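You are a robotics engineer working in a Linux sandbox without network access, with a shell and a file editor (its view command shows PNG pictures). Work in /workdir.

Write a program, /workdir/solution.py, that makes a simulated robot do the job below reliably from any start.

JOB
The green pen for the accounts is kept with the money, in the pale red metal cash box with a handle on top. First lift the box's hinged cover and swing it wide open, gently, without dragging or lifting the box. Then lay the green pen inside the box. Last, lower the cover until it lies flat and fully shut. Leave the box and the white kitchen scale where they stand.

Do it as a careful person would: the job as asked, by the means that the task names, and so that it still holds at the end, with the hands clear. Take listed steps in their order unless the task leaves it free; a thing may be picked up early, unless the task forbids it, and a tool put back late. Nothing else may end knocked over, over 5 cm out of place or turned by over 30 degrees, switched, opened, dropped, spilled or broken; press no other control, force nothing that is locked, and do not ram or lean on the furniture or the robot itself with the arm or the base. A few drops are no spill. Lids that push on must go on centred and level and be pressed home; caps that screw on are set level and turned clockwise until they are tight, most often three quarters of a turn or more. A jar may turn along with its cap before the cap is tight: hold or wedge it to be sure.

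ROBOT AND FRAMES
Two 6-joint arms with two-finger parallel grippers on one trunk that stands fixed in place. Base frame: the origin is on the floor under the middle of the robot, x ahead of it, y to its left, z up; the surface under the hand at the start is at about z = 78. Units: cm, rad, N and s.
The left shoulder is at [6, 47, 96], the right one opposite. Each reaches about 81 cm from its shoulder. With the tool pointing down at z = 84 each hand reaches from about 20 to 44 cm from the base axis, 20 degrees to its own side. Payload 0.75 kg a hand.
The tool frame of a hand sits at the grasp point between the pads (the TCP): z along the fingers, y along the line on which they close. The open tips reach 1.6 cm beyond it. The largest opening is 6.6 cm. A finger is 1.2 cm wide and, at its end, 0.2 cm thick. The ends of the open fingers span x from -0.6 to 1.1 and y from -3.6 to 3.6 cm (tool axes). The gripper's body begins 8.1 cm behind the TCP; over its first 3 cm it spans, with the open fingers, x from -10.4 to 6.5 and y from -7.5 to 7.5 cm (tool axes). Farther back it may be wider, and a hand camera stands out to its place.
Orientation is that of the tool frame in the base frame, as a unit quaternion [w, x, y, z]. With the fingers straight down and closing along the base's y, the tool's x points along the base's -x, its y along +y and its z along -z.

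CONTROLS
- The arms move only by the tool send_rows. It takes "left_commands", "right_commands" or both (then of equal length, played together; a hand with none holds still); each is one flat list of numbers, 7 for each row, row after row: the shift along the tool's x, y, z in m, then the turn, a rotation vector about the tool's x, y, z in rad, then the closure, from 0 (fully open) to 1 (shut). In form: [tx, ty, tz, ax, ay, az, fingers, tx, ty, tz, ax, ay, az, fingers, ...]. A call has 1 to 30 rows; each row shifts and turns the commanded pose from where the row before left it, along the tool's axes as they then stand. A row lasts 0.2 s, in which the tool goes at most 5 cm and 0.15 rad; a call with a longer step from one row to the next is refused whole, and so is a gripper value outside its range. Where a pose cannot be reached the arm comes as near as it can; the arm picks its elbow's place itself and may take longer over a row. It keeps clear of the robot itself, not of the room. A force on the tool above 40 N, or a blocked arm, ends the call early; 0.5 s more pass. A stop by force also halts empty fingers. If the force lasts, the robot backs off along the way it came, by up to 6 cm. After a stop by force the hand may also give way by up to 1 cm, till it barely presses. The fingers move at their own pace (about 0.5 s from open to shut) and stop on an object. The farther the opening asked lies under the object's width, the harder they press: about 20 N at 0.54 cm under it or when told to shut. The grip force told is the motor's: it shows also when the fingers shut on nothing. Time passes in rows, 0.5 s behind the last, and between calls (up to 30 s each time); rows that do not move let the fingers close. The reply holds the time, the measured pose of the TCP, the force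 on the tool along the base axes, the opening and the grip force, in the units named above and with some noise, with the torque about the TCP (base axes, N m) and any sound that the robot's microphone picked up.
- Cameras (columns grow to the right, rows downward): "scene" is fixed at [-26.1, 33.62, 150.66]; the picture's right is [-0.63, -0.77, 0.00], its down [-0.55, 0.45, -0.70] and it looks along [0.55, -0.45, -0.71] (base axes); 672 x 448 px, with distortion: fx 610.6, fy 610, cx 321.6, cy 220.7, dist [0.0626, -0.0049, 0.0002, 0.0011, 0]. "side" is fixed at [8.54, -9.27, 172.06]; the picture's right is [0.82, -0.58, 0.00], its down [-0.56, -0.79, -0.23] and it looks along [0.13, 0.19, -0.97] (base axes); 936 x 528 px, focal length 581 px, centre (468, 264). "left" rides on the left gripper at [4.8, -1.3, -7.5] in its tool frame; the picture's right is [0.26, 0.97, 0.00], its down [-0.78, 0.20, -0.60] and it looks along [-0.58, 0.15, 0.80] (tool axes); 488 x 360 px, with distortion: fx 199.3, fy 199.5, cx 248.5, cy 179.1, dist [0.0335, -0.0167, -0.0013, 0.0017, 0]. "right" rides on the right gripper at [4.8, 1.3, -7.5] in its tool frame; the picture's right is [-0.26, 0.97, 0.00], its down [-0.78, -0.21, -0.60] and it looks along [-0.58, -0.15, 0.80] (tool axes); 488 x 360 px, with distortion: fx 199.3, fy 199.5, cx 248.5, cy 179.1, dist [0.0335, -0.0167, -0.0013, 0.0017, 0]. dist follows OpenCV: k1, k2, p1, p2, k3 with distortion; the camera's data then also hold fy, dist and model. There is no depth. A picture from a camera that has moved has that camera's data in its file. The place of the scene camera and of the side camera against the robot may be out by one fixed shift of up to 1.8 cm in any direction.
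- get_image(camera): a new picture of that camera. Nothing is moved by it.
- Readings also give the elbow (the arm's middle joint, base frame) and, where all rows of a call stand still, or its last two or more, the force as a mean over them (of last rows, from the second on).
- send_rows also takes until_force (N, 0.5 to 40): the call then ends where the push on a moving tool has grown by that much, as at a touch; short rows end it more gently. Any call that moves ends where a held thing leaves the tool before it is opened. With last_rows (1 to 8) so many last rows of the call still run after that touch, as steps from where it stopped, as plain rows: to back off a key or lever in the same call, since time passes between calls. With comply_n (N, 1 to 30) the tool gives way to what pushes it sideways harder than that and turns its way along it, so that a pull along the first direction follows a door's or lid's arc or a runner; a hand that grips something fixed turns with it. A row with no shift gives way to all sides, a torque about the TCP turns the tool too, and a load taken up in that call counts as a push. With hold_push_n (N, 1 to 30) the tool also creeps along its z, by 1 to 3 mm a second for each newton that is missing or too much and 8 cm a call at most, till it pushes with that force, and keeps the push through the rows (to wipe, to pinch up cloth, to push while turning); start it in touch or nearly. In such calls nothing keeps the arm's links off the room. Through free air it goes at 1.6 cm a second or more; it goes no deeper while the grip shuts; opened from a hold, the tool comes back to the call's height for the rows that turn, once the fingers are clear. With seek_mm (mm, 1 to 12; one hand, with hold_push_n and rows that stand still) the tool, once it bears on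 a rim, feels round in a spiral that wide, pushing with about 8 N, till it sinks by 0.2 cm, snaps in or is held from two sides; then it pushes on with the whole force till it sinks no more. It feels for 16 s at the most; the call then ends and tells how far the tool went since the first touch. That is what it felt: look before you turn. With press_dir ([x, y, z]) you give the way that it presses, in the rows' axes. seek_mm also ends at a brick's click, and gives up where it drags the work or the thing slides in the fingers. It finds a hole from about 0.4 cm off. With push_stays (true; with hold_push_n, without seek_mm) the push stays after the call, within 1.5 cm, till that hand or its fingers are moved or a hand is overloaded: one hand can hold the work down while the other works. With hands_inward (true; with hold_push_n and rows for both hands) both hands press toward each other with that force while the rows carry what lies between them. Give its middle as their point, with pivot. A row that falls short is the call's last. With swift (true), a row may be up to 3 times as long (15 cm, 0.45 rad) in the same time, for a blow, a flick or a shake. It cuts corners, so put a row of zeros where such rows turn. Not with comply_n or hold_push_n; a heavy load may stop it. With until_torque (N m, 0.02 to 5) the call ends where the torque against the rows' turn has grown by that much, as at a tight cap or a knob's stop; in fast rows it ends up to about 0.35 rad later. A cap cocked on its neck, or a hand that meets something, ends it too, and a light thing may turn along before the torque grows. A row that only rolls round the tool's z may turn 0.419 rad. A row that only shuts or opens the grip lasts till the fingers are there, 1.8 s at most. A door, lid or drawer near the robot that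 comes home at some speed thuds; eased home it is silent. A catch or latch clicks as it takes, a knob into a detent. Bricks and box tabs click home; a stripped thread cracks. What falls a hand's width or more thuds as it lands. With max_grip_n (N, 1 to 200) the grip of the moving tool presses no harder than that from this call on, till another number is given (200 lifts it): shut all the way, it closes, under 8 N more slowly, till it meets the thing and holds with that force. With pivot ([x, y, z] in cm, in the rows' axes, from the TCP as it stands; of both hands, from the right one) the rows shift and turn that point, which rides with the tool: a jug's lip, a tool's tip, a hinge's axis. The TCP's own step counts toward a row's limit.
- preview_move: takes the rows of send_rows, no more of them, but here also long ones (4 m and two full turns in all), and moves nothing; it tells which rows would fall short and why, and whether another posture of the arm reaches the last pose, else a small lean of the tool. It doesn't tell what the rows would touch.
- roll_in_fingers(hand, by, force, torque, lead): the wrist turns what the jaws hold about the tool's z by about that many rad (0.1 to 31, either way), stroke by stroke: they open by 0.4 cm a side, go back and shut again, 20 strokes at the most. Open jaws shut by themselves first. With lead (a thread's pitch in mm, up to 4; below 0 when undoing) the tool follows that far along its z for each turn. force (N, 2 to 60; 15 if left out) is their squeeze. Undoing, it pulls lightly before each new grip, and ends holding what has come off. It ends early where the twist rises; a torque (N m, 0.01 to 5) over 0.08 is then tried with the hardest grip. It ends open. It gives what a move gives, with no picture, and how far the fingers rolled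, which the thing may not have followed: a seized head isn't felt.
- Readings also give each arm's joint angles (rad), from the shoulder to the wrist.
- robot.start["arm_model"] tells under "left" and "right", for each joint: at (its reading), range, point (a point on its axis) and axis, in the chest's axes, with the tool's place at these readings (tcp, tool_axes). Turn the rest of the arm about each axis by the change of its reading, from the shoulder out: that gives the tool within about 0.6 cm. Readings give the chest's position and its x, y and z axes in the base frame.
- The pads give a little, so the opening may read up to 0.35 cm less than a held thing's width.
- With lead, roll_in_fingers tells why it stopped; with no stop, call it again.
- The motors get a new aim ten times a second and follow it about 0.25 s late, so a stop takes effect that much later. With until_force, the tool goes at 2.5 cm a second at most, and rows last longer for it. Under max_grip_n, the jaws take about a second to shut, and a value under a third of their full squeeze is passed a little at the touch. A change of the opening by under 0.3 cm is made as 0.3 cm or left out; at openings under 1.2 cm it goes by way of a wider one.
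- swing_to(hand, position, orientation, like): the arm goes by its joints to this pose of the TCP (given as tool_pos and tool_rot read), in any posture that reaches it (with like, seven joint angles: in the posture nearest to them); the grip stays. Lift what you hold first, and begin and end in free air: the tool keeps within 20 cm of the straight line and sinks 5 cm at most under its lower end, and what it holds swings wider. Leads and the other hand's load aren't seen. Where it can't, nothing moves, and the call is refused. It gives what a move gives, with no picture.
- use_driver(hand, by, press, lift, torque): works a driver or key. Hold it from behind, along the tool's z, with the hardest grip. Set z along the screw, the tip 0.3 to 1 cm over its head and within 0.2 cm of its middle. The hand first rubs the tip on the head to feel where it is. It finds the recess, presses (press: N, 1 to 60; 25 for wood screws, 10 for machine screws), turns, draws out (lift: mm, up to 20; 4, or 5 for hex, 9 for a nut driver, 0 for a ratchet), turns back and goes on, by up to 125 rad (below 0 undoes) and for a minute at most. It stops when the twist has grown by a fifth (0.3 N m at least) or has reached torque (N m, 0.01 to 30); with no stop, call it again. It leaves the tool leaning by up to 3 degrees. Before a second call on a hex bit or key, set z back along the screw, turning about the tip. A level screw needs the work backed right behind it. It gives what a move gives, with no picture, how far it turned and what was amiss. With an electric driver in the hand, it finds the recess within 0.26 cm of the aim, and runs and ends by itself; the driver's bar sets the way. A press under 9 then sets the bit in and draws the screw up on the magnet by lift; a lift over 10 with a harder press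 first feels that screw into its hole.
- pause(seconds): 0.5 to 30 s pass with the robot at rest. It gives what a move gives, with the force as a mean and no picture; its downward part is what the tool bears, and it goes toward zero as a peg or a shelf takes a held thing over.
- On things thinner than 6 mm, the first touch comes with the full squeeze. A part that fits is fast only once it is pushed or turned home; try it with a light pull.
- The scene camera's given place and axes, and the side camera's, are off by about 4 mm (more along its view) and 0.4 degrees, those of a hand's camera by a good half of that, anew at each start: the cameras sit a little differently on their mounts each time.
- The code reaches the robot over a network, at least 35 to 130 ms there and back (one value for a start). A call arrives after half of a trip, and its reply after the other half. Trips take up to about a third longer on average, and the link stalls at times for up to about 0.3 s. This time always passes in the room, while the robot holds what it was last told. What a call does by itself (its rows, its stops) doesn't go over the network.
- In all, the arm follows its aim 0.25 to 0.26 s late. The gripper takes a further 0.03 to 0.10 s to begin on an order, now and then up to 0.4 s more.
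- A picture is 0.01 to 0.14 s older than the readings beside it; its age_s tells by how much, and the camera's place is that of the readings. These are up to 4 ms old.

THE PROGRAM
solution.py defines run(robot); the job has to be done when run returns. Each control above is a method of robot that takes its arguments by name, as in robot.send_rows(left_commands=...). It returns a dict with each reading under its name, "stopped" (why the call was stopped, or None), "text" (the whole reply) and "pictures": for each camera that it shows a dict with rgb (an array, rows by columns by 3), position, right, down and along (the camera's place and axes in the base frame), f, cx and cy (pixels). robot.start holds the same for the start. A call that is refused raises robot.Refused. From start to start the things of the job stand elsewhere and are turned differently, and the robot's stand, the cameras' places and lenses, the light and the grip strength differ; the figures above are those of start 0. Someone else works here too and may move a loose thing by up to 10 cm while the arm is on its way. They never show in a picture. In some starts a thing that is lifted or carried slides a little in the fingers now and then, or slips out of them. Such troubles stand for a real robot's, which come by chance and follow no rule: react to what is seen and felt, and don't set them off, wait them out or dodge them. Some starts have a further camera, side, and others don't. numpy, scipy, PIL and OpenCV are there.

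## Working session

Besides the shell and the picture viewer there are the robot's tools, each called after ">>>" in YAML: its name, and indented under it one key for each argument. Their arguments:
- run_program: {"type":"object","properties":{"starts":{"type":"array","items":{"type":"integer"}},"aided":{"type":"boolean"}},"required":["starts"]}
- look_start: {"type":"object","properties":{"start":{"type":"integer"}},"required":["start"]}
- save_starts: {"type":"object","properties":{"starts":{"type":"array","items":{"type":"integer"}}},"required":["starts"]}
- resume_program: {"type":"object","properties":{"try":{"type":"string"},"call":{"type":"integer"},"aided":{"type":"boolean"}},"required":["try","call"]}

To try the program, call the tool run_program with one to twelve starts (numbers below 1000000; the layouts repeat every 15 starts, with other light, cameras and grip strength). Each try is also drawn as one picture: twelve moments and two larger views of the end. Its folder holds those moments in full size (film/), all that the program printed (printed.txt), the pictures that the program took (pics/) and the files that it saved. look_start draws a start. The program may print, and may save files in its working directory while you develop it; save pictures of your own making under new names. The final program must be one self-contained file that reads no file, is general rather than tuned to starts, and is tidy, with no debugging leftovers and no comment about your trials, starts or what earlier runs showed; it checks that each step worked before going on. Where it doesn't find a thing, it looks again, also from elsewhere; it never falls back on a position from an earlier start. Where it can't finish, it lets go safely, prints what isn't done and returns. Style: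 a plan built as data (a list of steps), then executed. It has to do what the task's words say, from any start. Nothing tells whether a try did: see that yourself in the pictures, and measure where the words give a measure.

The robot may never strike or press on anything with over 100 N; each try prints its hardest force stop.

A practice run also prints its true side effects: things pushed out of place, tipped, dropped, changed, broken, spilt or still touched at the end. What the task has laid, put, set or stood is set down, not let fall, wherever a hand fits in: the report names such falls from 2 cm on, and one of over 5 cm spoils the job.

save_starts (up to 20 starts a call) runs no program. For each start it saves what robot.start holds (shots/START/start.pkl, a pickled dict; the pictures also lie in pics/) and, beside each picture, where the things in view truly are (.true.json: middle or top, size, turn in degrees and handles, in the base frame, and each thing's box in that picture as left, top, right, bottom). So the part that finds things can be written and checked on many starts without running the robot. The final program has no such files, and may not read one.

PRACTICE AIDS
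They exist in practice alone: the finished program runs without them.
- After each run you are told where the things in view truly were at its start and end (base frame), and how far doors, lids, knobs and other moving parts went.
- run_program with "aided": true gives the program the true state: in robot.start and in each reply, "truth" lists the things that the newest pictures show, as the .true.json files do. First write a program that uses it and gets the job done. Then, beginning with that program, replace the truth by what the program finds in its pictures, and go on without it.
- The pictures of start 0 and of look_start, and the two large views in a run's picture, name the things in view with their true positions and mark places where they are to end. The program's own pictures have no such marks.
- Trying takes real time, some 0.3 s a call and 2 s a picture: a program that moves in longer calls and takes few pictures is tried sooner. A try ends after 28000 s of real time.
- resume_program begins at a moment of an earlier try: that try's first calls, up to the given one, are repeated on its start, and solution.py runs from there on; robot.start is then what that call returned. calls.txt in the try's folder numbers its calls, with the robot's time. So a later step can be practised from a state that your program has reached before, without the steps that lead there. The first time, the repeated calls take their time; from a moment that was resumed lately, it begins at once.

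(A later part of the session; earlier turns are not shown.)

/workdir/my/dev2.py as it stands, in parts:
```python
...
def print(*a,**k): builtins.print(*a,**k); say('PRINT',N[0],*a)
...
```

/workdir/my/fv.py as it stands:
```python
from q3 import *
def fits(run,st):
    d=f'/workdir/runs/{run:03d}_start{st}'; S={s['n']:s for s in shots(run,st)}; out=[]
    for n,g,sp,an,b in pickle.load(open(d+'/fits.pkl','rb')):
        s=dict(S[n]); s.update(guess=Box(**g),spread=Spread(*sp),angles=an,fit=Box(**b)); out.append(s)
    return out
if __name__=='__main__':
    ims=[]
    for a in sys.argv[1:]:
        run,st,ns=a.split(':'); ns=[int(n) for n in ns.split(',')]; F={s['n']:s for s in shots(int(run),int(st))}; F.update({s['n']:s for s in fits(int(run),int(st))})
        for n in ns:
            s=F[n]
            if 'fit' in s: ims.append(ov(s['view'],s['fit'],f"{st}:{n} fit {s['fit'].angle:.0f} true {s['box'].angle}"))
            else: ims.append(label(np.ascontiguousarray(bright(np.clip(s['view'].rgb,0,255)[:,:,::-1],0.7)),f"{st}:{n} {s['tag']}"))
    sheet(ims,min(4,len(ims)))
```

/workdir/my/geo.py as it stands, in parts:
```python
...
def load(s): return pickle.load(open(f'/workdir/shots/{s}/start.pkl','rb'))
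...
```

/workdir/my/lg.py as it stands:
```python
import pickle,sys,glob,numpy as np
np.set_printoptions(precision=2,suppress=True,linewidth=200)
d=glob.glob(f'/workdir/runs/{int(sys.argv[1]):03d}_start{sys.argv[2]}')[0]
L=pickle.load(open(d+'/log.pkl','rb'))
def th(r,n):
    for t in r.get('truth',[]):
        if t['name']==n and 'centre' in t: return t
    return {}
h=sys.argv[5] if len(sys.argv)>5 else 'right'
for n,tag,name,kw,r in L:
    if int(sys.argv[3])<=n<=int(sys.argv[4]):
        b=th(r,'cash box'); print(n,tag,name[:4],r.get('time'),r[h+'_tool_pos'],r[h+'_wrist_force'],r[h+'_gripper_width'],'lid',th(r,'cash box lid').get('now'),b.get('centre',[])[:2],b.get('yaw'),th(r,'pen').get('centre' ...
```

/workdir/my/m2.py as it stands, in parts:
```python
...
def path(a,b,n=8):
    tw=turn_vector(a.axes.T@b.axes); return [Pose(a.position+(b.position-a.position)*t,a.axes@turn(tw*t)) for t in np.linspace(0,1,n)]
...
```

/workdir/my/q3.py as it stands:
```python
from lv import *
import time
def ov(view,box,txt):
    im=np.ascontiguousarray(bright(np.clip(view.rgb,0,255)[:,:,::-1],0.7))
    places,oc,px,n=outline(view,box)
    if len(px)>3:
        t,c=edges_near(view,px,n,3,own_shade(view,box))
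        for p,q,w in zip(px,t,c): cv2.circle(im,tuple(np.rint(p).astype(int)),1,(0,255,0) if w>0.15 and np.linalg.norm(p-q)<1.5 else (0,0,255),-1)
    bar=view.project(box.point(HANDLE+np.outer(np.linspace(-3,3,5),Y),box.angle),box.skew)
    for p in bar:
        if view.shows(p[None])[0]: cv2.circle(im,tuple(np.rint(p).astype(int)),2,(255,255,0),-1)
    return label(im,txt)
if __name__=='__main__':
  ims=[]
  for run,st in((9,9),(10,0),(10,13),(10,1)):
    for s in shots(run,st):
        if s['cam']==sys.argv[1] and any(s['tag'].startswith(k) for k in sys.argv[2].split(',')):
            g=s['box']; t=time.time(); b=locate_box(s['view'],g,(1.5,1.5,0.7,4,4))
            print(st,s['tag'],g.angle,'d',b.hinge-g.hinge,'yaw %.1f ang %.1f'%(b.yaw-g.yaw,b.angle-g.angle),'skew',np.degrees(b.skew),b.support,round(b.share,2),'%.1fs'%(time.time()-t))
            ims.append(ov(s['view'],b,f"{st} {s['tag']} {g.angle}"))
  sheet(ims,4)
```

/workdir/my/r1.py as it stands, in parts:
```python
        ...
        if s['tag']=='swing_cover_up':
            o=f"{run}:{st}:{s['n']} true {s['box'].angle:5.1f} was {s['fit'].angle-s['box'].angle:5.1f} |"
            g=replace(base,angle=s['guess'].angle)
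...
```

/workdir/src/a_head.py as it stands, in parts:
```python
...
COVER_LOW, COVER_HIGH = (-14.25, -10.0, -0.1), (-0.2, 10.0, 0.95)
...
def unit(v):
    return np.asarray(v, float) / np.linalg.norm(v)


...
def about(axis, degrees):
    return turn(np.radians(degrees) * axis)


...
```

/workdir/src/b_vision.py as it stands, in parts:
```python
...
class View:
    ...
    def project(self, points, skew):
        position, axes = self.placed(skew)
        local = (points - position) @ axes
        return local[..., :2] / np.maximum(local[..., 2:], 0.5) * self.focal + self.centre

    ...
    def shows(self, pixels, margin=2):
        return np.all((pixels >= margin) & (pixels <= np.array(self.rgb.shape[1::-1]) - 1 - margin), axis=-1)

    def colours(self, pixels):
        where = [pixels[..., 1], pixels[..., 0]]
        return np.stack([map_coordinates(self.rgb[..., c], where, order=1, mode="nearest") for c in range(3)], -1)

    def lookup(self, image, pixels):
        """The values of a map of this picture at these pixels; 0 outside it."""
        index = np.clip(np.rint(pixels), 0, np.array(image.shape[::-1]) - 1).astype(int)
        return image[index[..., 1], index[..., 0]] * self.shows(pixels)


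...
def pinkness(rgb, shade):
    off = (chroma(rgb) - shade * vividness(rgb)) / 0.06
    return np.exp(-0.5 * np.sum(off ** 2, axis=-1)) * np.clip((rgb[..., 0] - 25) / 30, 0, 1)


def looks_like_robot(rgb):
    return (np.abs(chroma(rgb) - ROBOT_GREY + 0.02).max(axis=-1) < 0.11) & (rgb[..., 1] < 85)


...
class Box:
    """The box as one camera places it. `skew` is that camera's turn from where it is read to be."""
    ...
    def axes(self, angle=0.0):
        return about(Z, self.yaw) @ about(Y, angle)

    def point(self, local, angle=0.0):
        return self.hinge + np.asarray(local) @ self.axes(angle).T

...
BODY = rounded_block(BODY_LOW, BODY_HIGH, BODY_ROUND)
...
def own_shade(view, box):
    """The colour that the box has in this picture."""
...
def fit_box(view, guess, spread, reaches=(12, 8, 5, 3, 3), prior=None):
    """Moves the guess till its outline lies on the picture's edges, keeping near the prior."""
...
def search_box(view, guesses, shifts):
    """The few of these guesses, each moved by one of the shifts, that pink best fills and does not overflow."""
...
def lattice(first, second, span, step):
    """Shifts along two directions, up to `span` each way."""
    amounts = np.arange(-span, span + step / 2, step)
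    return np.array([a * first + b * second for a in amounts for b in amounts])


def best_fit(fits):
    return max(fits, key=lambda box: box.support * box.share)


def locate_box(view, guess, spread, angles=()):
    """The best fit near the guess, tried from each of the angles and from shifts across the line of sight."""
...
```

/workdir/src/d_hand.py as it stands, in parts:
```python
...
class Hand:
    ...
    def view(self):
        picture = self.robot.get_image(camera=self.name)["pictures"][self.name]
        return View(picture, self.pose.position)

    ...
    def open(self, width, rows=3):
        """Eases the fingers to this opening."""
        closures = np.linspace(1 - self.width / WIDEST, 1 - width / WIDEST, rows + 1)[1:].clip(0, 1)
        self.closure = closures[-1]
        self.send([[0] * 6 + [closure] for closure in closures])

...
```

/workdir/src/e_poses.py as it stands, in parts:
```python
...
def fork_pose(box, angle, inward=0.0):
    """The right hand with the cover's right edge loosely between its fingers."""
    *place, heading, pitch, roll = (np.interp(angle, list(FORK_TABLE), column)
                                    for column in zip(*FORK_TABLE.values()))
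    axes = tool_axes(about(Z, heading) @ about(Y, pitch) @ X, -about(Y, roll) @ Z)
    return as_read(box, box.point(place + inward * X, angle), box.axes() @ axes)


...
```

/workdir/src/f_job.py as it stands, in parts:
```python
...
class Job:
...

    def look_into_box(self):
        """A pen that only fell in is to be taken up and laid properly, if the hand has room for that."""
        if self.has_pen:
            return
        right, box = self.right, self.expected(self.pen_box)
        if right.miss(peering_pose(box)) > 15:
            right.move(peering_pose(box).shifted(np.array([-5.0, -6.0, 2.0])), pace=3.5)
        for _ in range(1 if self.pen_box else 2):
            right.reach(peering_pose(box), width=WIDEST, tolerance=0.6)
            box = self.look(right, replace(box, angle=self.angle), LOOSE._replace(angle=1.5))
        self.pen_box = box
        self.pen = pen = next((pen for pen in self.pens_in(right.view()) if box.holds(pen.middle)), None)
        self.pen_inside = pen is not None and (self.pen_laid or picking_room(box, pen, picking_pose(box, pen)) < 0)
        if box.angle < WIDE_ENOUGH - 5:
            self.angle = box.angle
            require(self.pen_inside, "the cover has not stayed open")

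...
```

View /workdir/my/t.png

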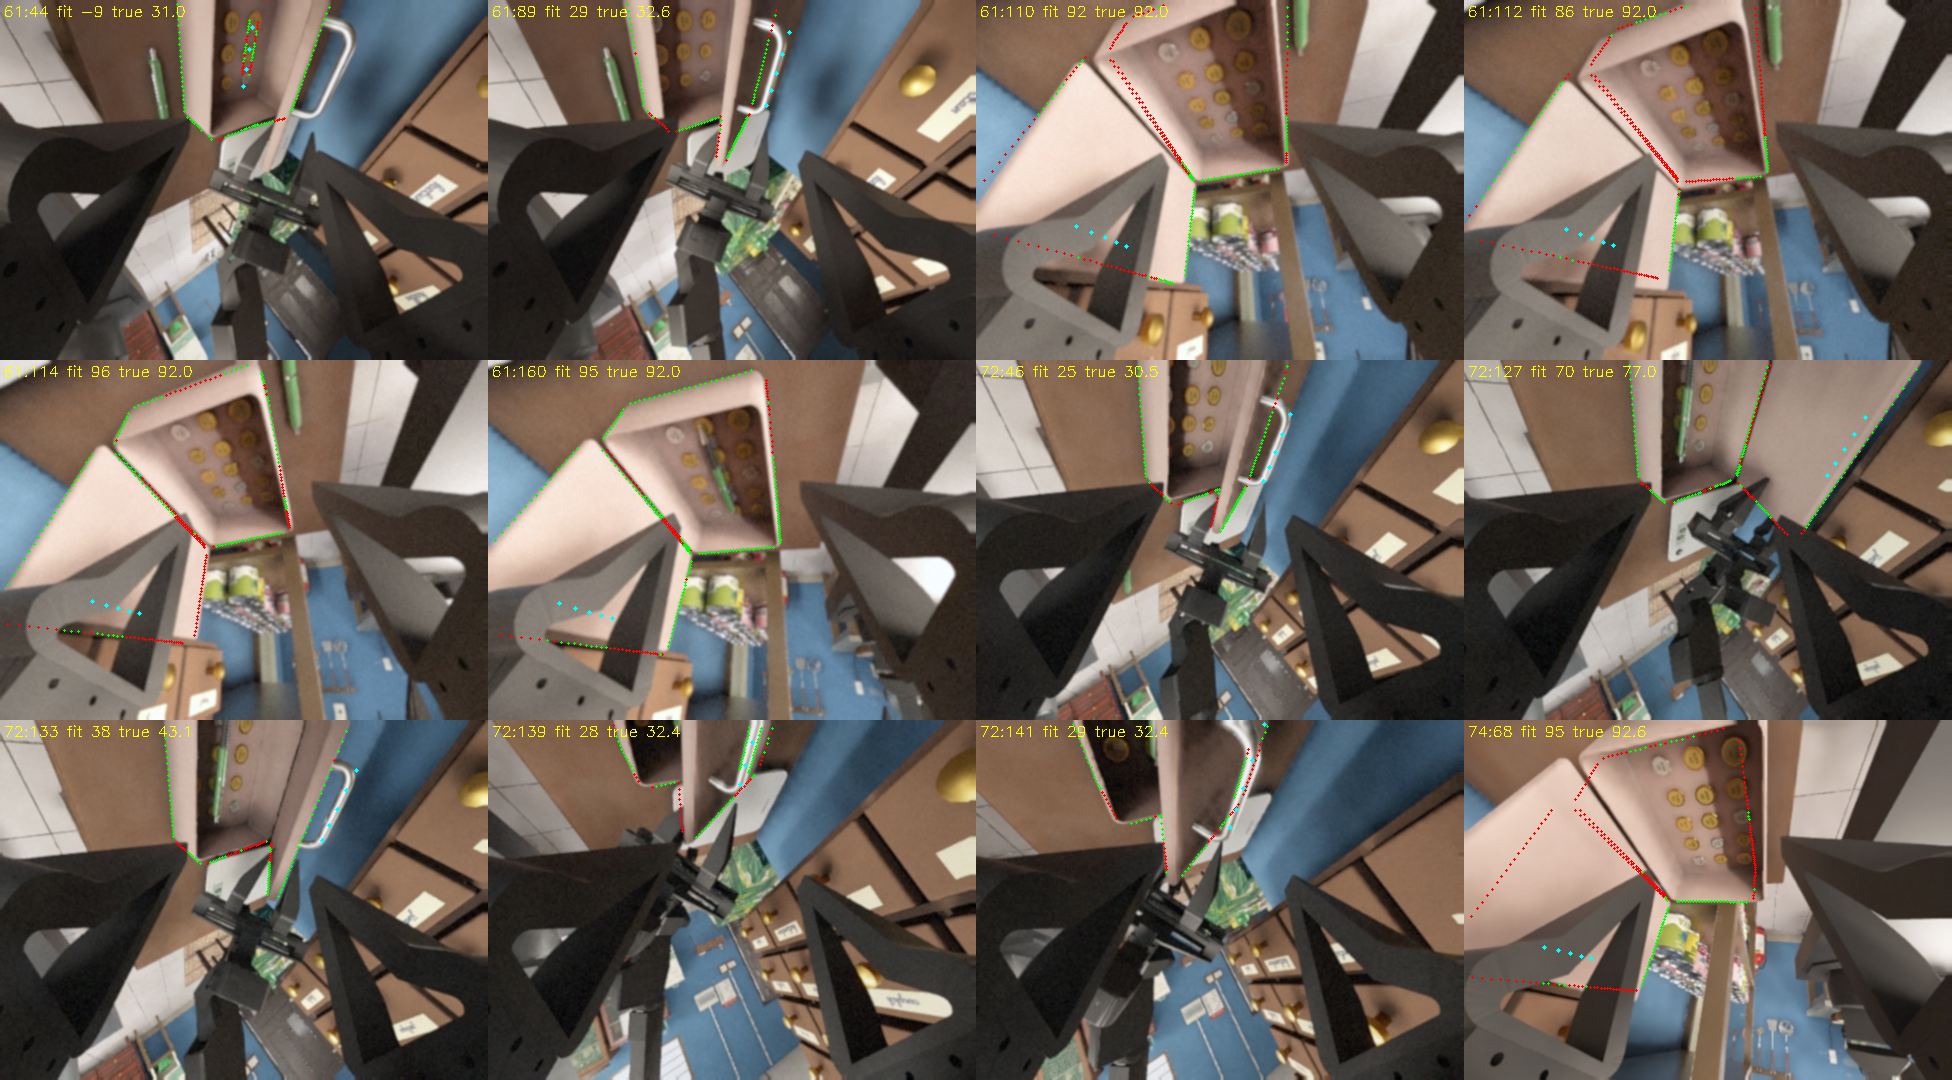

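```bash
cd /workdir/my; cat > r6.py <<'E'
from fv import *
import os,glob
def fill(view,box):
    face=[[x,y,COVER_HIGH[2]] for x in np.linspace(-13,-1,9) for y in np.linspace(-9,9,13)]
    px=view.project(box.point(face,box.angle),box.skew); px=px[view.shows(px)]
    c=view.colours(px); free=~looks_like_robot(c)
    g=np.log(view.rgb[...,0]+10); g=cv2.GaussianBlur(g,(0,0),1.0); gr=np.hypot(*np.gradient(g))
    return pinkness(c[free],own_shade(view,box)).mean(), np.mean(view.lookup(gr,px[free])>0.02)
for d in sorted(glob.glob('/workdir/runs/0[12][028]_start*')):
    if not os.path.exists(d+'/fits.pkl'): continue
    run,st=int(d.split('/')[-1][:3]),int(d.split('start')[1])
    for s in fits(run,st):
        if s['cam']=='left' and s['spread'].angle>20 and s['box'].angle<50 and (s['n']<60):
            o=f"{run}:{st}:{s['n']} true {s['box'].angle:5.1f}"
            for a in (0,33):
                b=locate_box(s['view'],replace(s['guess'],angle=a),s['spread']._replace(angle=3.0))
                f=fill(s['view'],b); o+=f" | {b.angle:5.1f} {b.support:3d} {b.share:.2f} fill {f[0]:.2f} rough {f[1]:.2f}"
            print(o,flush=True)
E
time python3 r6.py
```

```text
12:60:6 true  -0.0 |  -0.9 129 0.99 fill 0.89 rough 0.20 |  33.5  52 0.49 fill 0.60 rough 0.30
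12:60:39 true  26.1 |  -5.3  81 0.65 fill 0.59 rough 0.59 |  25.3  88 0.81 fill 0.73 rough 0.47
12:65:6 true  -0.0 |  -0.6 121 0.95 fill 0.90 rough 0.15 |  32.8  79 0.62 fill 0.69 rough 0.80
12:65:43 true  28.0 |  -1.9  66 0.58 fill 0.46 rough 0.54 |  28.2  78 0.76 fill 0.48 rough 0.59
12:68:6 true  -0.0 |   0.1 116 0.98 fill 0.86 rough 0.18 |  33.0  70 0.63 fill 0.70 rough 0.40
12:68:41 true  26.7 |  -5.6  81 0.65 fill 0.56 rough 0.64 |  31.4  73 0.63 fill 0.54 rough 0.74
12:73:6 true  -0.0 |   3.6 112 0.96 fill 0.87 rough 0.19 |  33.0  61 0.56 fill 0.69 rough 0.61
12:73:42 true  22.3 |   1.8  93 0.73 fill 0.46 rough 0.65 |  23.5  91 0.87 fill 0.68 rough 0.72
18:62:6 true  -0.0 |   2.0 118 0.97 fill 0.89 rough 0.14 |  32.9  68 0.61 fill 0.70 rough 0.29
18:62:42 true  29.5 |  -5.2  81 0.66 fill 0.58 rough 0.69 |  29.7  99 0.94 fill 0.71 rough 0.82
18:63:6 true  -0.0 |   2.6 117 0.97 fill 0.90 rough 0.14 |  32.7  66 0.57 fill 0.71 rough 0.34
18:63:43 true  32.6 |  -1.8  77 0.66 fill 0.68 rough 0.50 |  30.3  76 0.89 fill 0.79 rough 0.89
18:66:6 true  -0.0 |  -0.3 126 0.99 fill 0.85 rough 0.18 |  31.5  74 0.61 fill 0.72 rough 0.39
18:66:43 true  29.6 |   2.9  77 0.66 fill 0.63 rough 0.70 |  29.7  99 0.93 fill 0.79 rough 0.90
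18:71:6 true  -0.0 |   0.3 117 0.97 fill 0.88 rough 0.14 |  33.0  73 0.63 fill 0.72 rough 0.39
18:71:42 true  26.1 |  -5.1  94 0.77 fill 0.57 rough 0.63 |  26.5  97 0.91 fill 0.55 rough 0.70
18:83:6 true  -0.0 |   0.5 122 0.98 fill 0.81 rough 0.20 |  33.4  57 0.62 fill 0.26 rough 0.90
18:83:49 true  26.3 |  -1.6  73 0.60 fill 0.50 rough 0.75 |  26.3  84 0.83 fill 0.52 rough 0.87
18:88:6 true  -0.0 |   1.8 117 0.96 fill 0.90 rough 0.13 |  33.5  67 0.60 fill 0.72 rough 0.28
18:88:43 true  30.0 |  -5.6  83 0.65 fill 0.68 rough 0.62 |  30.6 100 0.92 fill 0.74 rough 0.88
20:61:6 true  -0.0 |   3.1 110 0.96 fill 0.92 rough 0.17 |  28.2  46 0.52 fill 0.90 rough 0.25
20:61:44 true  31.0 |  -5.0  90 0.74 fill 0.68 rough 0.77 |  31.4  76 0.77 fill 0.28 rough 0.88
20:61:51 true  -0.0 |  -1.0 114 0.97 fill 0.90 rough 0.16 |  35.3  61 0.64 fill 0.41 rough 0.53
20:64:6 true  -0.0 |  -0.7 130 0.98 fill 0.91 rough 0.15 |  34.3  68 0.62 fill 0.91 rough 1.00
20:64:47 true  28.2 |  -0.4  69 0.57 fill 0.58 rough 0.68 |  28.0  94 0.85 fill 0.70 rough 0.59
20:67:6 true  -0.0 |   2.7 121 0.98 fill 0.91 rough 0.15 |  32.8  68 0.62 fill 0.72 rough 0.30
20:67:45 true  29.7 |  -0.0  85 0.71 fill 0.71 rough 0.67 |  30.1 103 0.91 fill 0.61 rough 0.93
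20:69:6 true  -0.0 |   0.8 124 0.98 fill 0.89 rough 0.15 |  32.9  70 0.60 fill 0.72 rough 0.35
20:69:45 true  30.2 |  -1.0  92 0.72 fill 0.60 rough 0.57 |  30.2  98 0.86 fill 0.63 rough 0.92
20:70:6 true  -0.0 |  -0.9 110 0.84 fill 0.90 rough 0.14 |  34.8  61 0.54 fill 0.05 rough 0.36
20:70:45 true  29.9 |  -1.1  85 0.65 fill 0.55 rough 0.65 |  34.6 110 0.90 fill 0.94 rough 1.00
20:72:6 true  -0.0 |  -0.6 127 1.00 fill 0.89 rough 0.21 |  33.9  64 0.58 fill 0.47 rough 0.37
20:72:46 true  30.5 |  -3.0  78 0.67 fill 0.68 rough 0.85 |  29.9  89 0.91 fill 0.75 rough 0.83
20:74:6 true  -0.0 |  -0.2 121 1.00 fill 0.87 rough 0.21 |  32.8  76 0.74 fill 0.19 rough 0.30
20:74:45 true  26.8 |  -5.4  77 0.65 fill 0.58 rough 0.68 |  31.2  79 0.70 fill 0.59 rough 0.60
real	0m45.780s
user	0m43.657s
sys	0m5.284s
```

```bash
cd /workdir/my; cat > r7.py <<'E'
from fv import *
import os,glob,time
def locate2(view,guess,spread,angles=(),reaches=(12,8,5,3,3),again=0,vary=False):
    sight = unit(guess.point(np.mean(BODY, axis=0)) - view.position)
    across = unit(np.cross(sight, view.axes[:, 1]))
    guesses = [replace(guess, angle=angle) for angle in {guess.angle, *angles}]
    G=guesses
    if vary: G=[replace(g,hinge=g.hinge+d*0.8*spread.level*sight,skew=g.skew+r*np.radians(spread.skew)*sight) for g in guesses for d in(-1,0,1) for r in (-1,0,1)]
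    seeds = search_box(view, G, lattice(across, np.cross(sight, across), 2.5 * spread.level, spread.level / 4))
    fits=[fit_box(view, seed, spread, reaches,prior=guess) for seed in [*guesses, *seeds]]
    b=best_fit(fits)
    for _ in range(again): b=best_fit([b,fit_box(view,b,spread,(24,16,12,8,5,3,3),prior=guess)])
    return b
if __name__=='__main__':
  for d in sorted(glob.glob('/workdir/runs/0[12][028]_start*')):
    if not os.path.exists(d+'/fits.pkl'): continue
    run,st=int(d.split('/')[-1][:3]),int(d.split('start')[1]); first=None
    for s in fits(run,st):
        if s['tag']=='look_into_box' and (first is None or s['fit'].share<0.8):
            first=1; f=s['fit']
            o=f"{run}:{st}:{s['n']} was {f.share:.2f} {f.angle-s['box'].angle:4.1f}"
            for kw in (dict(reaches=(24,16,12,8,5,3,3)),dict(again=2),dict(vary=True),dict(vary=True,again=1)):
                t=time.time(); b=locate2(s['view'],s['guess'],s['spread'],**kw)
                o+=f" | {b.share:.2f} {b.angle-s['box'].angle:4.1f} {time.time()-t:.1f}s"
            print(o,flush=True)
E
time python3 r7.py
```

```text
12:60:61 was 0.92  0.2 | 0.92  0.2 1.0s | 0.92  0.2 1.0s | 0.92  0.2 1.1s | 0.92  0.2 1.3s
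12:65:66 was 0.86  1.2 | 0.88  1.2 1.0s | 0.87  1.2 1.0s | 0.88  1.3 1.2s | 0.88  1.3 1.4s
12:68:62 was 0.95  0.5 | 0.95  0.5 0.5s | 0.95  0.5 0.6s | 0.95  0.5 0.7s | 0.95  0.5 0.9s
12:73:64 was 0.93  0.1 | 0.93  0.1 0.6s | 0.93  0.1 0.7s | 0.93  0.1 0.9s | 0.93  0.1 0.8s
18:62:63 was 0.90  0.1 | 0.90  0.2 0.6s | 0.90  0.1 0.6s | 0.90  0.1 0.7s | 0.90  0.1 0.8s
18:63:75 was 0.96 -0.1 | 0.96 -0.1 0.6s | 0.96 -0.1 0.8s | 0.96 -0.1 0.8s | 0.96 -0.1 0.8s
18:66:66 was 0.97  0.2 | 0.97  0.2 0.6s | 0.97  0.2 0.6s | 0.97  0.2 0.8s | 0.97  0.2 0.8s
18:71:63 was 0.91 -0.3 | 0.91 -0.3 0.6s | 0.91 -0.3 0.6s | 0.91 -0.3 0.7s | 0.91 -0.3 0.8s
18:83:72 was 0.95  0.0 | 0.95  0.0 0.6s | 0.95  0.0 0.6s | 0.95  0.0 0.7s | 0.95  0.0 0.8s
18:88:64 was 0.93 -0.3 | 0.93 -0.3 0.6s | 0.93 -0.3 0.6s | 0.93 -0.3 0.7s | 0.93 -0.3 0.8s
20:61:110 was 0.43  0.1 | 0.86  0.7 0.5s | 0.86  0.7 0.6s | 0.87  0.5 0.7s | 0.87  0.5 0.8s
20:61:112 was 0.33 -6.0 | 0.83  0.9 0.5s | 0.83  0.9 0.5s | 0.83  0.9 0.6s | 0.83  0.9 0.7s
20:61:114 was 0.67  4.0 | 0.87 -0.3 0.5s | 0.87 -0.3 0.6s | 0.87 -0.3 0.7s | 0.87 -0.3 0.8s
20:64:68 was 0.92 -0.2 | 0.92 -0.2 0.5s | 0.92 -0.2 0.6s | 0.92 -0.2 0.7s | 0.92 -0.2 0.9s
20:67:68 was 0.92 -0.2 | 0.88  0.5 0.5s | 0.92 -0.2 0.5s | 0.92 -0.2 0.7s | 0.92 -0.2 0.7s
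20:69:68 was 0.82  0.3 | 0.83  0.4 0.5s | 0.82  0.3 0.6s | 0.82  0.3 0.7s | 0.82  0.3 0.8s
20:70:66 was 0.94  0.1 | 0.94  0.1 0.6s | 0.94  0.1 0.6s | 0.94 -0.0 0.6s | 0.94 -0.0 0.7s
20:72:66 was 0.93  0.2 | 0.94  0.2 0.5s | 0.94  0.2 0.5s | 0.94  0.2 0.6s | 0.94  0.2 0.7s
20:74:68 was 0.32  2.8 | 0.72  1.8 0.5s | 0.85  0.3 0.5s | 0.86  0.3 0.6s | 0.86  0.3 0.7s
20:74:70 was 0.70  0.6 | 0.81  0.5 0.5s | 0.81  0.5 0.5s | 0.81  0.5 0.6s | 0.81  0.5 0.7s
real	1m13.525s
user	1m11.401s
sys	0m5.083s
```

```bash
cd /workdir/my; ls -la ../src; grep -n "SHUT, HALF\|SWINGING =" ../src/f_job.py; for a in "61 171 184" "67 119 133" "72 119 133" "64 118 130" "70 116 128"; do set -- $a; echo "start $1"; python3 lg.py 20 $1 $2 $3 | cut -c1-130; done
```

```text
total 72
drwxr-xr-x 2 agent agent  4096 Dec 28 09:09 .
drwxr-xr-x 8 agent agent  4096 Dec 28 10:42 ..
-rw-r--r-- 1 agent agent  1598 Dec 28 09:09 a_head.py
-rw-r--r-- 1 agent agent 13574 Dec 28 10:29 b_vision.py
-rw-r--r-- 1 agent agent  3057 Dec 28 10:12 c_pen.py
-rw-r--r-- 1 agent agent  4645 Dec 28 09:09 d_hand.py
-rw-r--r-- 1 agent agent  6108 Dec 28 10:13 e_poses.py
-rw-r--r-- 1 agent agent 20796 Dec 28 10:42 f_job.py
5:SHUT, HALF_OPEN, STEEP, WIDE_ENOUGH, WIDE_OPEN = 5.5, 45.0, 72.0, 86.0, 92.0
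10:SWINGING = Spread(level=0.5, height=0.4, yaw=0.7, angle=10.0, skew=1.0)
start 61
171 fork_cover get_ 208.9 [42.28, -11.97, 91.06] [-6.7, -5.5, 2.5] 6.59 lid 92.0 [39.4, -1.4] -89.0 [39.1, -1.3, 79.1]
172 fork_cover send 211.2 [44.53, -6.49, 91.8] [-8.9, -7.3, 5.0] 6.59 lid 92.0 [39.4, -1.4] -89.0 [39.1, -1.3, 79.1]
173 swing_cover_down send 212.1 [43.92, -6.54, 90.78] [9.3, 3.3, -0.8] 4.75 lid 89.1 [39.4, -1.4] -89.0 [39.1, -1.2, 79.1]
174 swing_cover_down send 213.6 [42.51, -6.66, 91.68] [-3.7, -2.5, 2.4] 4.4 lid 78.2 [39.5, -1.4] -88.0 [39.2, -1.2, 79.1]
175 watch_box send 214.4 [42.52, -6.66, 91.69] [-2.3, -1.6, 2.1] 4.4 lid 78.2 [39.5, -1.4] -88.0 [39.2, -1.2, 79.1]
176 watch_box get_ 214.4 [42.52, -6.66, 91.69] [-2.3, -1.6, 2.1] 4.4 lid 78.2 [39.5, -1.4] -88.0 [39.2, -1.2, 79.1]
177 watch_box send 216.3 [42.53, -6.65, 91.7] [-2.3, -1.3, 2.9] 4.4 lid 78.2 [39.5, -1.4] -88.0 [39.2, -1.2, 79.1]
178 watch_box get_ 216.3 [42.53, -6.65, 91.7] [-2.3, -1.3, 2.9] 4.4 lid 78.2 [39.5, -1.4] -88.0 [39.2, -1.2, 79.1]
179 swing_cover_down send 218.2 [42.53, -6.64, 91.71] [3.5, 1.7, -1.7] 4.4 lid 78.2 [39.5, -1.4] -88.0 [39.2, -1.2, 79.1]
180 swing_cover_down send 219.2 [41.44, -6.92, 91.62] [9.7, 5.0, -12.2] 4.1 lid 70.8 [39.5, -1.3] -88.0 [39.2, -1.2, 79.1]
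181 swing_cover_down send 220.2 [39.85, -6.74, 92.54] [9.5, 6.5, -11.3] 3.81 lid 62.6 [39.5, -1.3] -88.0 [39.2, -1.2, 79.1]
182 swing_cover_down send 221.3 [38.63, -6.92, 91.89] [9.0, 5.9, -11.1] 3.41 lid 51.1 [39.5, -1.3] -88.0 [39.2, -1.2, 79.1]
183 swing_cover_down send 222.3 [37.71, -7.07, 91.14] [8.0, 7.0, -11.3] 3.01 lid 43.2 [39.5, -1.3] -88.0 [39.2, -1.2, 79.1]
184 swing_cover_down get_ 222.3 [37.71, -7.07, 91.14] [8.0, 7.0, -11.3] 3.01 lid 43.1 [39.5, -1.3] -88.0 [39.2, -1.2, 79.1]
start 67
119 fork_cover send 150.1 [42.77, -12.93, 90.84] [-6.3, -6.8, 5.5] 6.57 lid 91.8 [39.6, -1.2] -90.0 [39.8, -2.2, 79.0]
120 fork_cover send 150.9 [43.19, -12.66, 91.1] [-6.9, -5.7, 8.4] 6.57 lid 91.8 [39.6, -1.2] -90.0 [39.8, -2.2, 79.0]
121 fork_cover get_ 150.9 [43.19, -12.66, 91.1] [-6.9, -5.7, 8.4] 6.57 lid 91.8 [39.6, -1.2] -90.0 [39.8, -2.2, 79.0]
122 fork_cover send 153.3 [46.32, -7.9, 91.6] [-8.6, -8.8, 5.2] 6.57 lid 91.8 [39.6, -1.2] -90.0 [39.8, -2.2, 79.0]
123 swing_cover_down send 155.4 [45.59, -7.66, 90.59] [-2.6, -0.1, 1.1] 4.65 lid 77.9 [40.5, -0.8] -90.0 [40.5, -1.9, 79.0]
124 watch_box send 156.2 [45.6, -7.66, 90.6] [-1.7, -1.2, 0.9] 4.65 lid 77.9 [40.5, -0.8] -90.0 [40.5, -1.9, 79.0]
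125 watch_box get_ 156.2 [45.6, -7.66, 90.6] [-1.7, -1.2, 0.9] 4.65 lid 77.9 [40.5, -0.8] -90.0 [40.5, -1.9, 79.0]
126 watch_box send 158.6 [45.61, -7.65, 90.61] [-1.5, -0.6, 1.4] 4.65 lid 77.9 [40.5, -0.8] -90.0 [40.5, -1.9, 79.0]
127 watch_box get_ 158.6 [45.61, -7.65, 90.61] [-1.5, -0.6, 1.4] 4.65 lid 77.9 [40.5, -0.8] -90.0 [40.5, -1.9, 79.0]
128 swing_cover_down send 160.9 [45.44, -7.81, 90.58] [8.5, 7.2, -10.8] 4.65 lid 77.9 [40.5, -0.8] -90.0 [40.5, -1.9, 79.0]
129 swing_cover_down send 161.9 [44.48, -8.07, 92.02] [10.3, 6.1, -10.9] 4.34 lid 76.0 [40.5, -0.7] -90.0 [40.5, -1.9, 79.0]
130 swing_cover_down send 162.9 [42.97, -8.05, 92.33] [9.9, 6.0, -10.3] 4.06 lid 66.6 [40.5, -0.7] -90.0 [40.5, -1.8, 79.0]
131 swing_cover_down send 163.9 [41.67, -7.98, 92.26] [8.5, 4.8, -11.6] 3.75 lid 53.2 [40.5, -0.7] -90.0 [40.5, -1.8, 79.0]
132 swing_cover_down send 165.0 [40.41, -8.1, 91.7] [8.8, 6.3, -11.6] 3.47 lid 45.0 [40.5, -0.7] -90.0 [40.5, -1.8, 79.0]
133 swing_cover_down send 166.0 [39.51, -8.31, 91.01] [10.5, 7.3, -11.9] 3.07 lid 38.4 [40.5, -0.7] -90.0 [40.5, -1.8, 79.0]
start 72
119 fork_cover send 149.2 [43.08, -21.33, 91.54] [-10.6, -2.3, 5.9] 6.59 lid 91.3 [40.0, -11.1] -89.0 [39.9, -12.0, 79.2]
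120 fork_cover get_ 149.2 [43.08, -21.33, 91.54] [-10.6, -2.3, 5.9] 6.59 lid 91.3 [40.0, -11.1] -89.0 [39.9, -12.0, 79.2]
121 fork_cover send 151.4 [45.44, -16.27, 91.23] [-10.3, -5.7, 6.1] 6.59 lid 91.3 [40.0, -11.1] -89.0 [39.9, -12.0, 79.2]
122 swing_cover_down send 152.4 [44.94, -16.06, 90.64] [11.1, 0.9, -4.1] 4.7 lid 88.9 [40.4, -11.2] -89.0 [40.1, -12.0, 79.2]
123 swing_cover_down send 154.0 [43.39, -16.02, 91.53] [-2.8, -0.4, 1.4] 4.4 lid 77.0 [40.5, -11.2] -89.0 [40.1, -12.0, 79.2]
124 watch_box send 154.8 [43.4, -16.01, 91.54] [-2.1, -1.1, 1.0] 4.4 lid 77.0 [40.5, -11.2] -89.0 [40.1, -12.0, 79.2]
125 watch_box get_ 154.8 [43.4, -16.01, 91.54] [-2.1, -1.1, 1.0] 4.4 lid 77.0 [40.5, -11.2] -89.0 [40.1, -12.0, 79.2]
126 watch_box send 157.1 [43.42, -16.01, 91.55] [-2.4, -1.7, 0.9] 4.4 lid 77.0 [40.5, -11.2] -89.0 [40.1, -12.0, 79.2]
127 watch_box get_ 157.1 [43.42, -16.01, 91.55] [-2.4, -1.7, 0.9] 4.4 lid 77.0 [40.5, -11.2] -89.0 [40.1, -12.0, 79.2]
128 swing_cover_down send 158.9 [43.37, -16.01, 91.59] [7.9, 4.2, -4.7] 4.42 lid 77.0 [40.5, -11.2] -89.0 [40.1, -12.0, 79.2]
129 swing_cover_down send 159.9 [42.25, -16.44, 91.68] [10.6, 3.3, -11.8] 4.11 lid 70.2 [40.5, -11.2] -89.0 [40.1, -12.0, 79.2]
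130 swing_cover_down send 160.9 [40.68, -16.23, 92.32] [10.4, 4.3, -12.6] 3.81 lid 61.5 [40.5, -11.1] -89.0 [40.1, -12.0, 79.2]
131 swing_cover_down send 161.8 [39.52, -16.39, 91.64] [10.4, 4.1, -12.0] 3.42 lid 50.4 [40.5, -11.1] -89.0 [40.1, -12.0, 79.2]
132 swing_cover_down send 162.8 [38.67, -16.48, 90.99] [10.3, 4.6, -12.7] 3.02 lid 43.4 [40.5, -11.1] -89.0 [40.1, -12.0, 79.2]
133 swing_cover_down get_ 162.8 [38.67, -16.48, 90.99] [10.3, 4.6, -12.7] 3.02 lid 43.1 [40.5, -11.1] -89.0 [40.1, -12.0, 79.2]
start 64
118 lay_pen send 137.9 [30.2, -3.25, 94.16] [2.0, 3.8, -7.0] 6.59 lid 92.8 [35.8, 6.2] -90.0 [35.7, 5.0, 79.0]
119 lay_pen send 138.8 [30.25, -3.09, 94.69] [1.5, 2.0, -6.2] 6.59 lid 92.8 [35.8, 6.2] -90.0 [35.7, 5.0, 79.0]
120 lay_pen get_ 138.8 [30.25, -3.09, 94.69] [1.5, 2.0, -6.2] 6.59 lid 92.8 [35.8, 6.2] -90.0 [35.7, 5.0, 79.0]
121 lay_pen get_ 138.8 [30.25, -3.09, 94.69] [1.5, 2.0, -6.2] 6.59 lid 92.8 [35.8, 6.2] -90.0 [35.7, 5.0, 79.0]
122 rest_right send 142.9 [14.09, -39.65, 101.98] [6.4, 7.0, 5.2] 6.59 lid 92.8 [35.8, 6.2] -90.0 [35.7, 5.0, 79.0]
123 watch_box send 145.1 [14.0, -39.81, 101.96] [5.4, 7.6, 4.6] 6.59 lid 92.8 [35.8, 6.2] -90.0 [35.7, 5.0, 79.0]
124 watch_box get_ 145.1 [14.0, -39.81, 101.96] [5.4, 7.6, 4.6] 6.59 lid 92.8 [35.8, 6.2] -90.0 [35.7, 5.0, 79.0]
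125 fork_cover swin 149.6 [19.59, -15.26, 99.43] [2.9, 0.2, 6.7] 6.59 lid 92.8 [35.8, 6.2] -90.0 [35.7, 5.0, 79.0]
126 fork_cover send 151.9 [34.98, -14.07, 91.0] [-6.4, -4.2, 10.3] 6.59 lid 92.8 [35.8, 6.2] -90.0 [35.7, 5.0, 79.0]
127 fork_cover send 152.7 [35.58, -13.77, 91.38] [-5.5, -5.2, 10.1] 6.59 lid 92.8 [35.8, 6.2] -90.0 [35.7, 5.0, 79.0]
128 fork_cover get_ 152.7 [35.58, -13.77, 91.38] [-5.5, -5.2, 10.1] 6.59 lid 92.8 [35.8, 6.2] -90.0 [35.7, 5.0, 79.0]
129 fork_cover send 154.3 [39.87, -7.99, 91.22] [-5.4, -8.4, 6.6] 6.59 lid 92.8 [35.8, 6.2] -90.0 [35.7, 5.0, 79.0]
130 fork_cover send 155.1 [40.5, -7.31, 91.63] [-9.5, -7.3, 7.5] 6.59 lid 92.8 [35.8, 6.2] -90.0 [35.7, 5.0, 79.0]
start 70
116 fork_cover send 143.6 [34.39, -18.06, 90.77] [-6.2, -2.3, 9.6] 6.58 lid 93.8 [34.8, 1.3] -90.0 [35.3, 0.6, 79.0]
117 fork_cover get_ 143.6 [34.39, -18.06, 90.77] [-6.2, -2.3, 9.6] 6.58 lid 93.8 [34.8, 1.3] -90.0 [35.3, 0.6, 79.0]
118 fork_cover send 145.6 [38.72, -11.78, 91.11] [-7.3, -8.6, 6.3] 6.58 lid 93.8 [34.8, 1.3] -90.0 [35.3, 0.6, 79.0]
119 fork_cover send 146.3 [39.04, -11.35, 91.33] [-7.2, -7.7, 7.1] 6.58 lid 93.8 [34.8, 1.3] -90.0 [35.3, 0.6, 79.0]
120 fork_cover get_ 146.3 [39.04, -11.35, 91.33] [-7.2, -7.7, 7.1] 6.58 lid 93.8 [34.8, 1.3] -90.0 [35.3, 0.6, 79.0]
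121 fork_cover send 148.5 [42.24, -6.42, 91.6] [-8.5, -10.3, 6.2] 6.58 lid 93.8 [34.8, 1.3] -90.0 [35.3, 0.6, 79.0]
122 swing_cover_down send 149.4 [41.62, -6.46, 90.45] [10.3, 6.2, -13.7] 4.8 lid 91.9 [34.8, 1.3] -90.0 [35.3, 0.6, 79.0]
123 swing_cover_down send 150.6 [40.21, -6.51, 91.98] [9.4, 7.8, -13.0] 4.51 lid 81.4 [34.8, 1.3] -90.0 [35.3, 0.6, 79.0]
124 swing_cover_down send 151.6 [38.82, -6.57, 92.59] [9.4, 7.1, -12.6] 4.21 lid 72.1 [34.8, 1.3] -90.0 [35.3, 0.6, 79.0]
125 swing_cover_down send 152.5 [37.34, -6.59, 92.54] [8.9, 7.4, -12.8] 3.81 lid 63.1 [34.8, 1.3] -90.0 [35.3, 0.6, 79.0]
126 swing_cover_down send 153.5 [36.19, -6.75, 92.05] [8.2, 8.8, -12.8] 3.42 lid 50.7 [34.8, 1.3] -90.0 [35.3, 0.6, 79.0]
127 swing_cover_down send 154.4 [35.14, -6.98, 91.29] [8.1, 9.1, -12.6] 3.02 lid 42.0 [34.8, 1.3] -90.0 [35.3, 0.6, 79.0]
128 swing_cover_down get_ 154.4 [35.14, -6.98, 91.29] [8.1, 9.1, -12.6] 3.02 lid 42.0 [34.8, 1.3] -90.0 [35.3, 0.6, 79.0]
```

```bash
cd /workdir/my; cat > r8.py <<'E'
import glob,numpy as np
exec(''.join(open(f).read() for f in sorted(glob.glob('/workdir/src/[abcde]_*.py'))))
box=Box(np.zeros(3))
def play(angle,w,shift=np.zeros(3),rot=np.eye(3)):
    p=fork_pose(box,angle); out=[]
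    for f in (-1,1):
        pts=np.array([[s*(0.6+b/3),f*w/2,1.6-b] for b in np.linspace(0,6.6,67) for s in np.linspace(-1,1,9)])
        L=(p.position+shift+pts@(rot@p.axes).T)@box.axes(angle)
        L=L[L[:,1]>-10]
        if len(L)==0: out.append(('none',9)); continue
        out.append(('top',L[:,2].min()-0.95) if L[:,2].mean()>0.4 else ('under',-0.1-L[:,2].max()))
    return dict(out)
for a in (30,40,50,60,70,76,84,92):
    w=np.interp(a,(35,60,80),(2.5,3.8,4.6)); o=f"{a} w {w:.1f}"
    for nm,sh,rot in (('nominal',0*Y,np.eye(3)),('deeper .7',0.7*Y,np.eye(3)),('turned -4',0*Y,about(Z,-4))):
        q=play(a,w,sh,rot); o+=f" | {nm} under {q['under']:.2f} top {q.get('top',9):.2f}"
    print(o)
E
python3 r8.py; python3 - <<'E'
import pickle,glob,numpy as np
def th(r,n):
    for t in r.get('truth',[]):
        if t['name']==n and 'centre' in t: return t
    return {}
for d in sorted(glob.glob('/workdir/runs/018_*')+glob.glob('/workdir/runs/020_*')):
    L=pickle.load(open(d+'/log.pkl','rb'))
    print(d[-11:],' '.join(f"{th(r,'cash box lid').get('now')}@{r['right_gripper_width']:.1f}" for n,tag,name,kw,r in L if tag=='swing_cover_down' and name!='get_image'))
E
```

```text
30 w 2.5 | nominal under 0.55 top 0.87 | deeper .7 under 0.55 top 0.87 | turned -4 under 0.51 top 0.84
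40 w 2.8 | nominal under 0.45 top 0.48 | deeper .7 under 0.45 top 0.26 | turned -4 under 0.40 top 0.38
50 w 3.3 | nominal under 0.44 top 0.26 | deeper .7 under 0.44 top -0.11 | turned -4 under 0.37 top 0.17
60 w 3.8 | nominal under 0.43 top 0.21 | deeper .7 under 0.43 top -0.27 | turned -4 under 0.33 top 0.08
70 w 4.2 | nominal under 0.34 top 0.22 | deeper .7 under 0.34 top -0.42 | turned -4 under 0.21 top 0.08
76 w 4.4 | nominal under 0.30 top 0.23 | deeper .7 under 0.30 top -0.41 | turned -4 under 0.16 top 0.21
84 w 4.6 | nominal under 0.24 top 0.21 | deeper .7 under 0.24 top -0.48 | turned -4 under 0.08 top 0.18
92 w 4.6 | nominal under 0.16 top -0.01 | deeper .7 under 0.16 top -0.66 | turned -4 under -0.01 top -0.04
018_start62 92.8@4.8 80.8@4.5 74.5@4.2 65.3@3.8 51.2@3.4 44.8@3.0 36.5@2.6 29.4@2.6 26.9@2.6
018_start63 90.9@4.8 80.3@4.5 71.6@4.2 63.9@3.8 51.2@3.4 41.3@3.0 37.5@2.7 32.1@2.4 29.4@2.4
018_start66 90.5@4.8 81.4@4.5 71.6@4.1 63.8@3.8 50.3@3.4 42.4@3.0 36.6@2.7 30.8@2.5 29.0@2.5
018_start71 88.5@4.6 77.0@4.5 70.3@4.2 62.5@3.8 49.6@3.5 41.9@3.0 36.4@2.7 32.5@2.4 30.7@2.4
018_start83 90.4@4.6 78.9@4.6 71.5@4.1 62.1@3.8 49.5@3.4 41.5@3.0 36.1@2.7 32.6@2.4 29.2@2.4
018_start88 87.9@4.8 75.2@4.4 69.3@4.1 61.7@3.8 48.7@3.4 40.9@3.0 35.9@2.7 31.1@2.4 29.5@2.4
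020_start61 89.1@4.8 78.2@4.4 78.2@4.4 70.8@4.1 62.6@3.8 51.1@3.4 43.2@3.0 37.1@2.7 31.0@2.4 29.3@2.4
020_start64 91.6@4.6 82.1@4.6 73.3@4.2 64.2@3.8 51.0@3.4 41.8@3.0 35.9@2.7 31.4@2.5 28.0@2.5
020_start67 77.9@4.7 77.9@4.7 76.0@4.3 66.6@4.1 53.2@3.8 45.0@3.5 38.4@3.1 32.4@2.7 30.5@2.7
020_start69 89.0@4.8 77.9@4.5 70.1@4.1 62.0@3.8 48.3@3.4 39.9@3.0 33.0@2.6 28.4@2.6 26.0@2.6
020_start70 91.9@4.8 81.4@4.5 72.1@4.2 63.1@3.8 50.7@3.4 42.0@3.0 36.1@2.7 31.1@2.4 27.6@2.4
020_start72 88.9@4.7 77.0@4.4 77.0@4.4 70.2@4.1 61.5@3.8 50.4@3.4 43.4@3.0 33.9@2.7 32.5@2.6
020_start74 89.7@4.6 79.2@4.6 71.9@4.1 62.9@3.8 50.5@3.4 41.9@3.0 36.6@2.7 31.5@2.4 28.5@2.4
```

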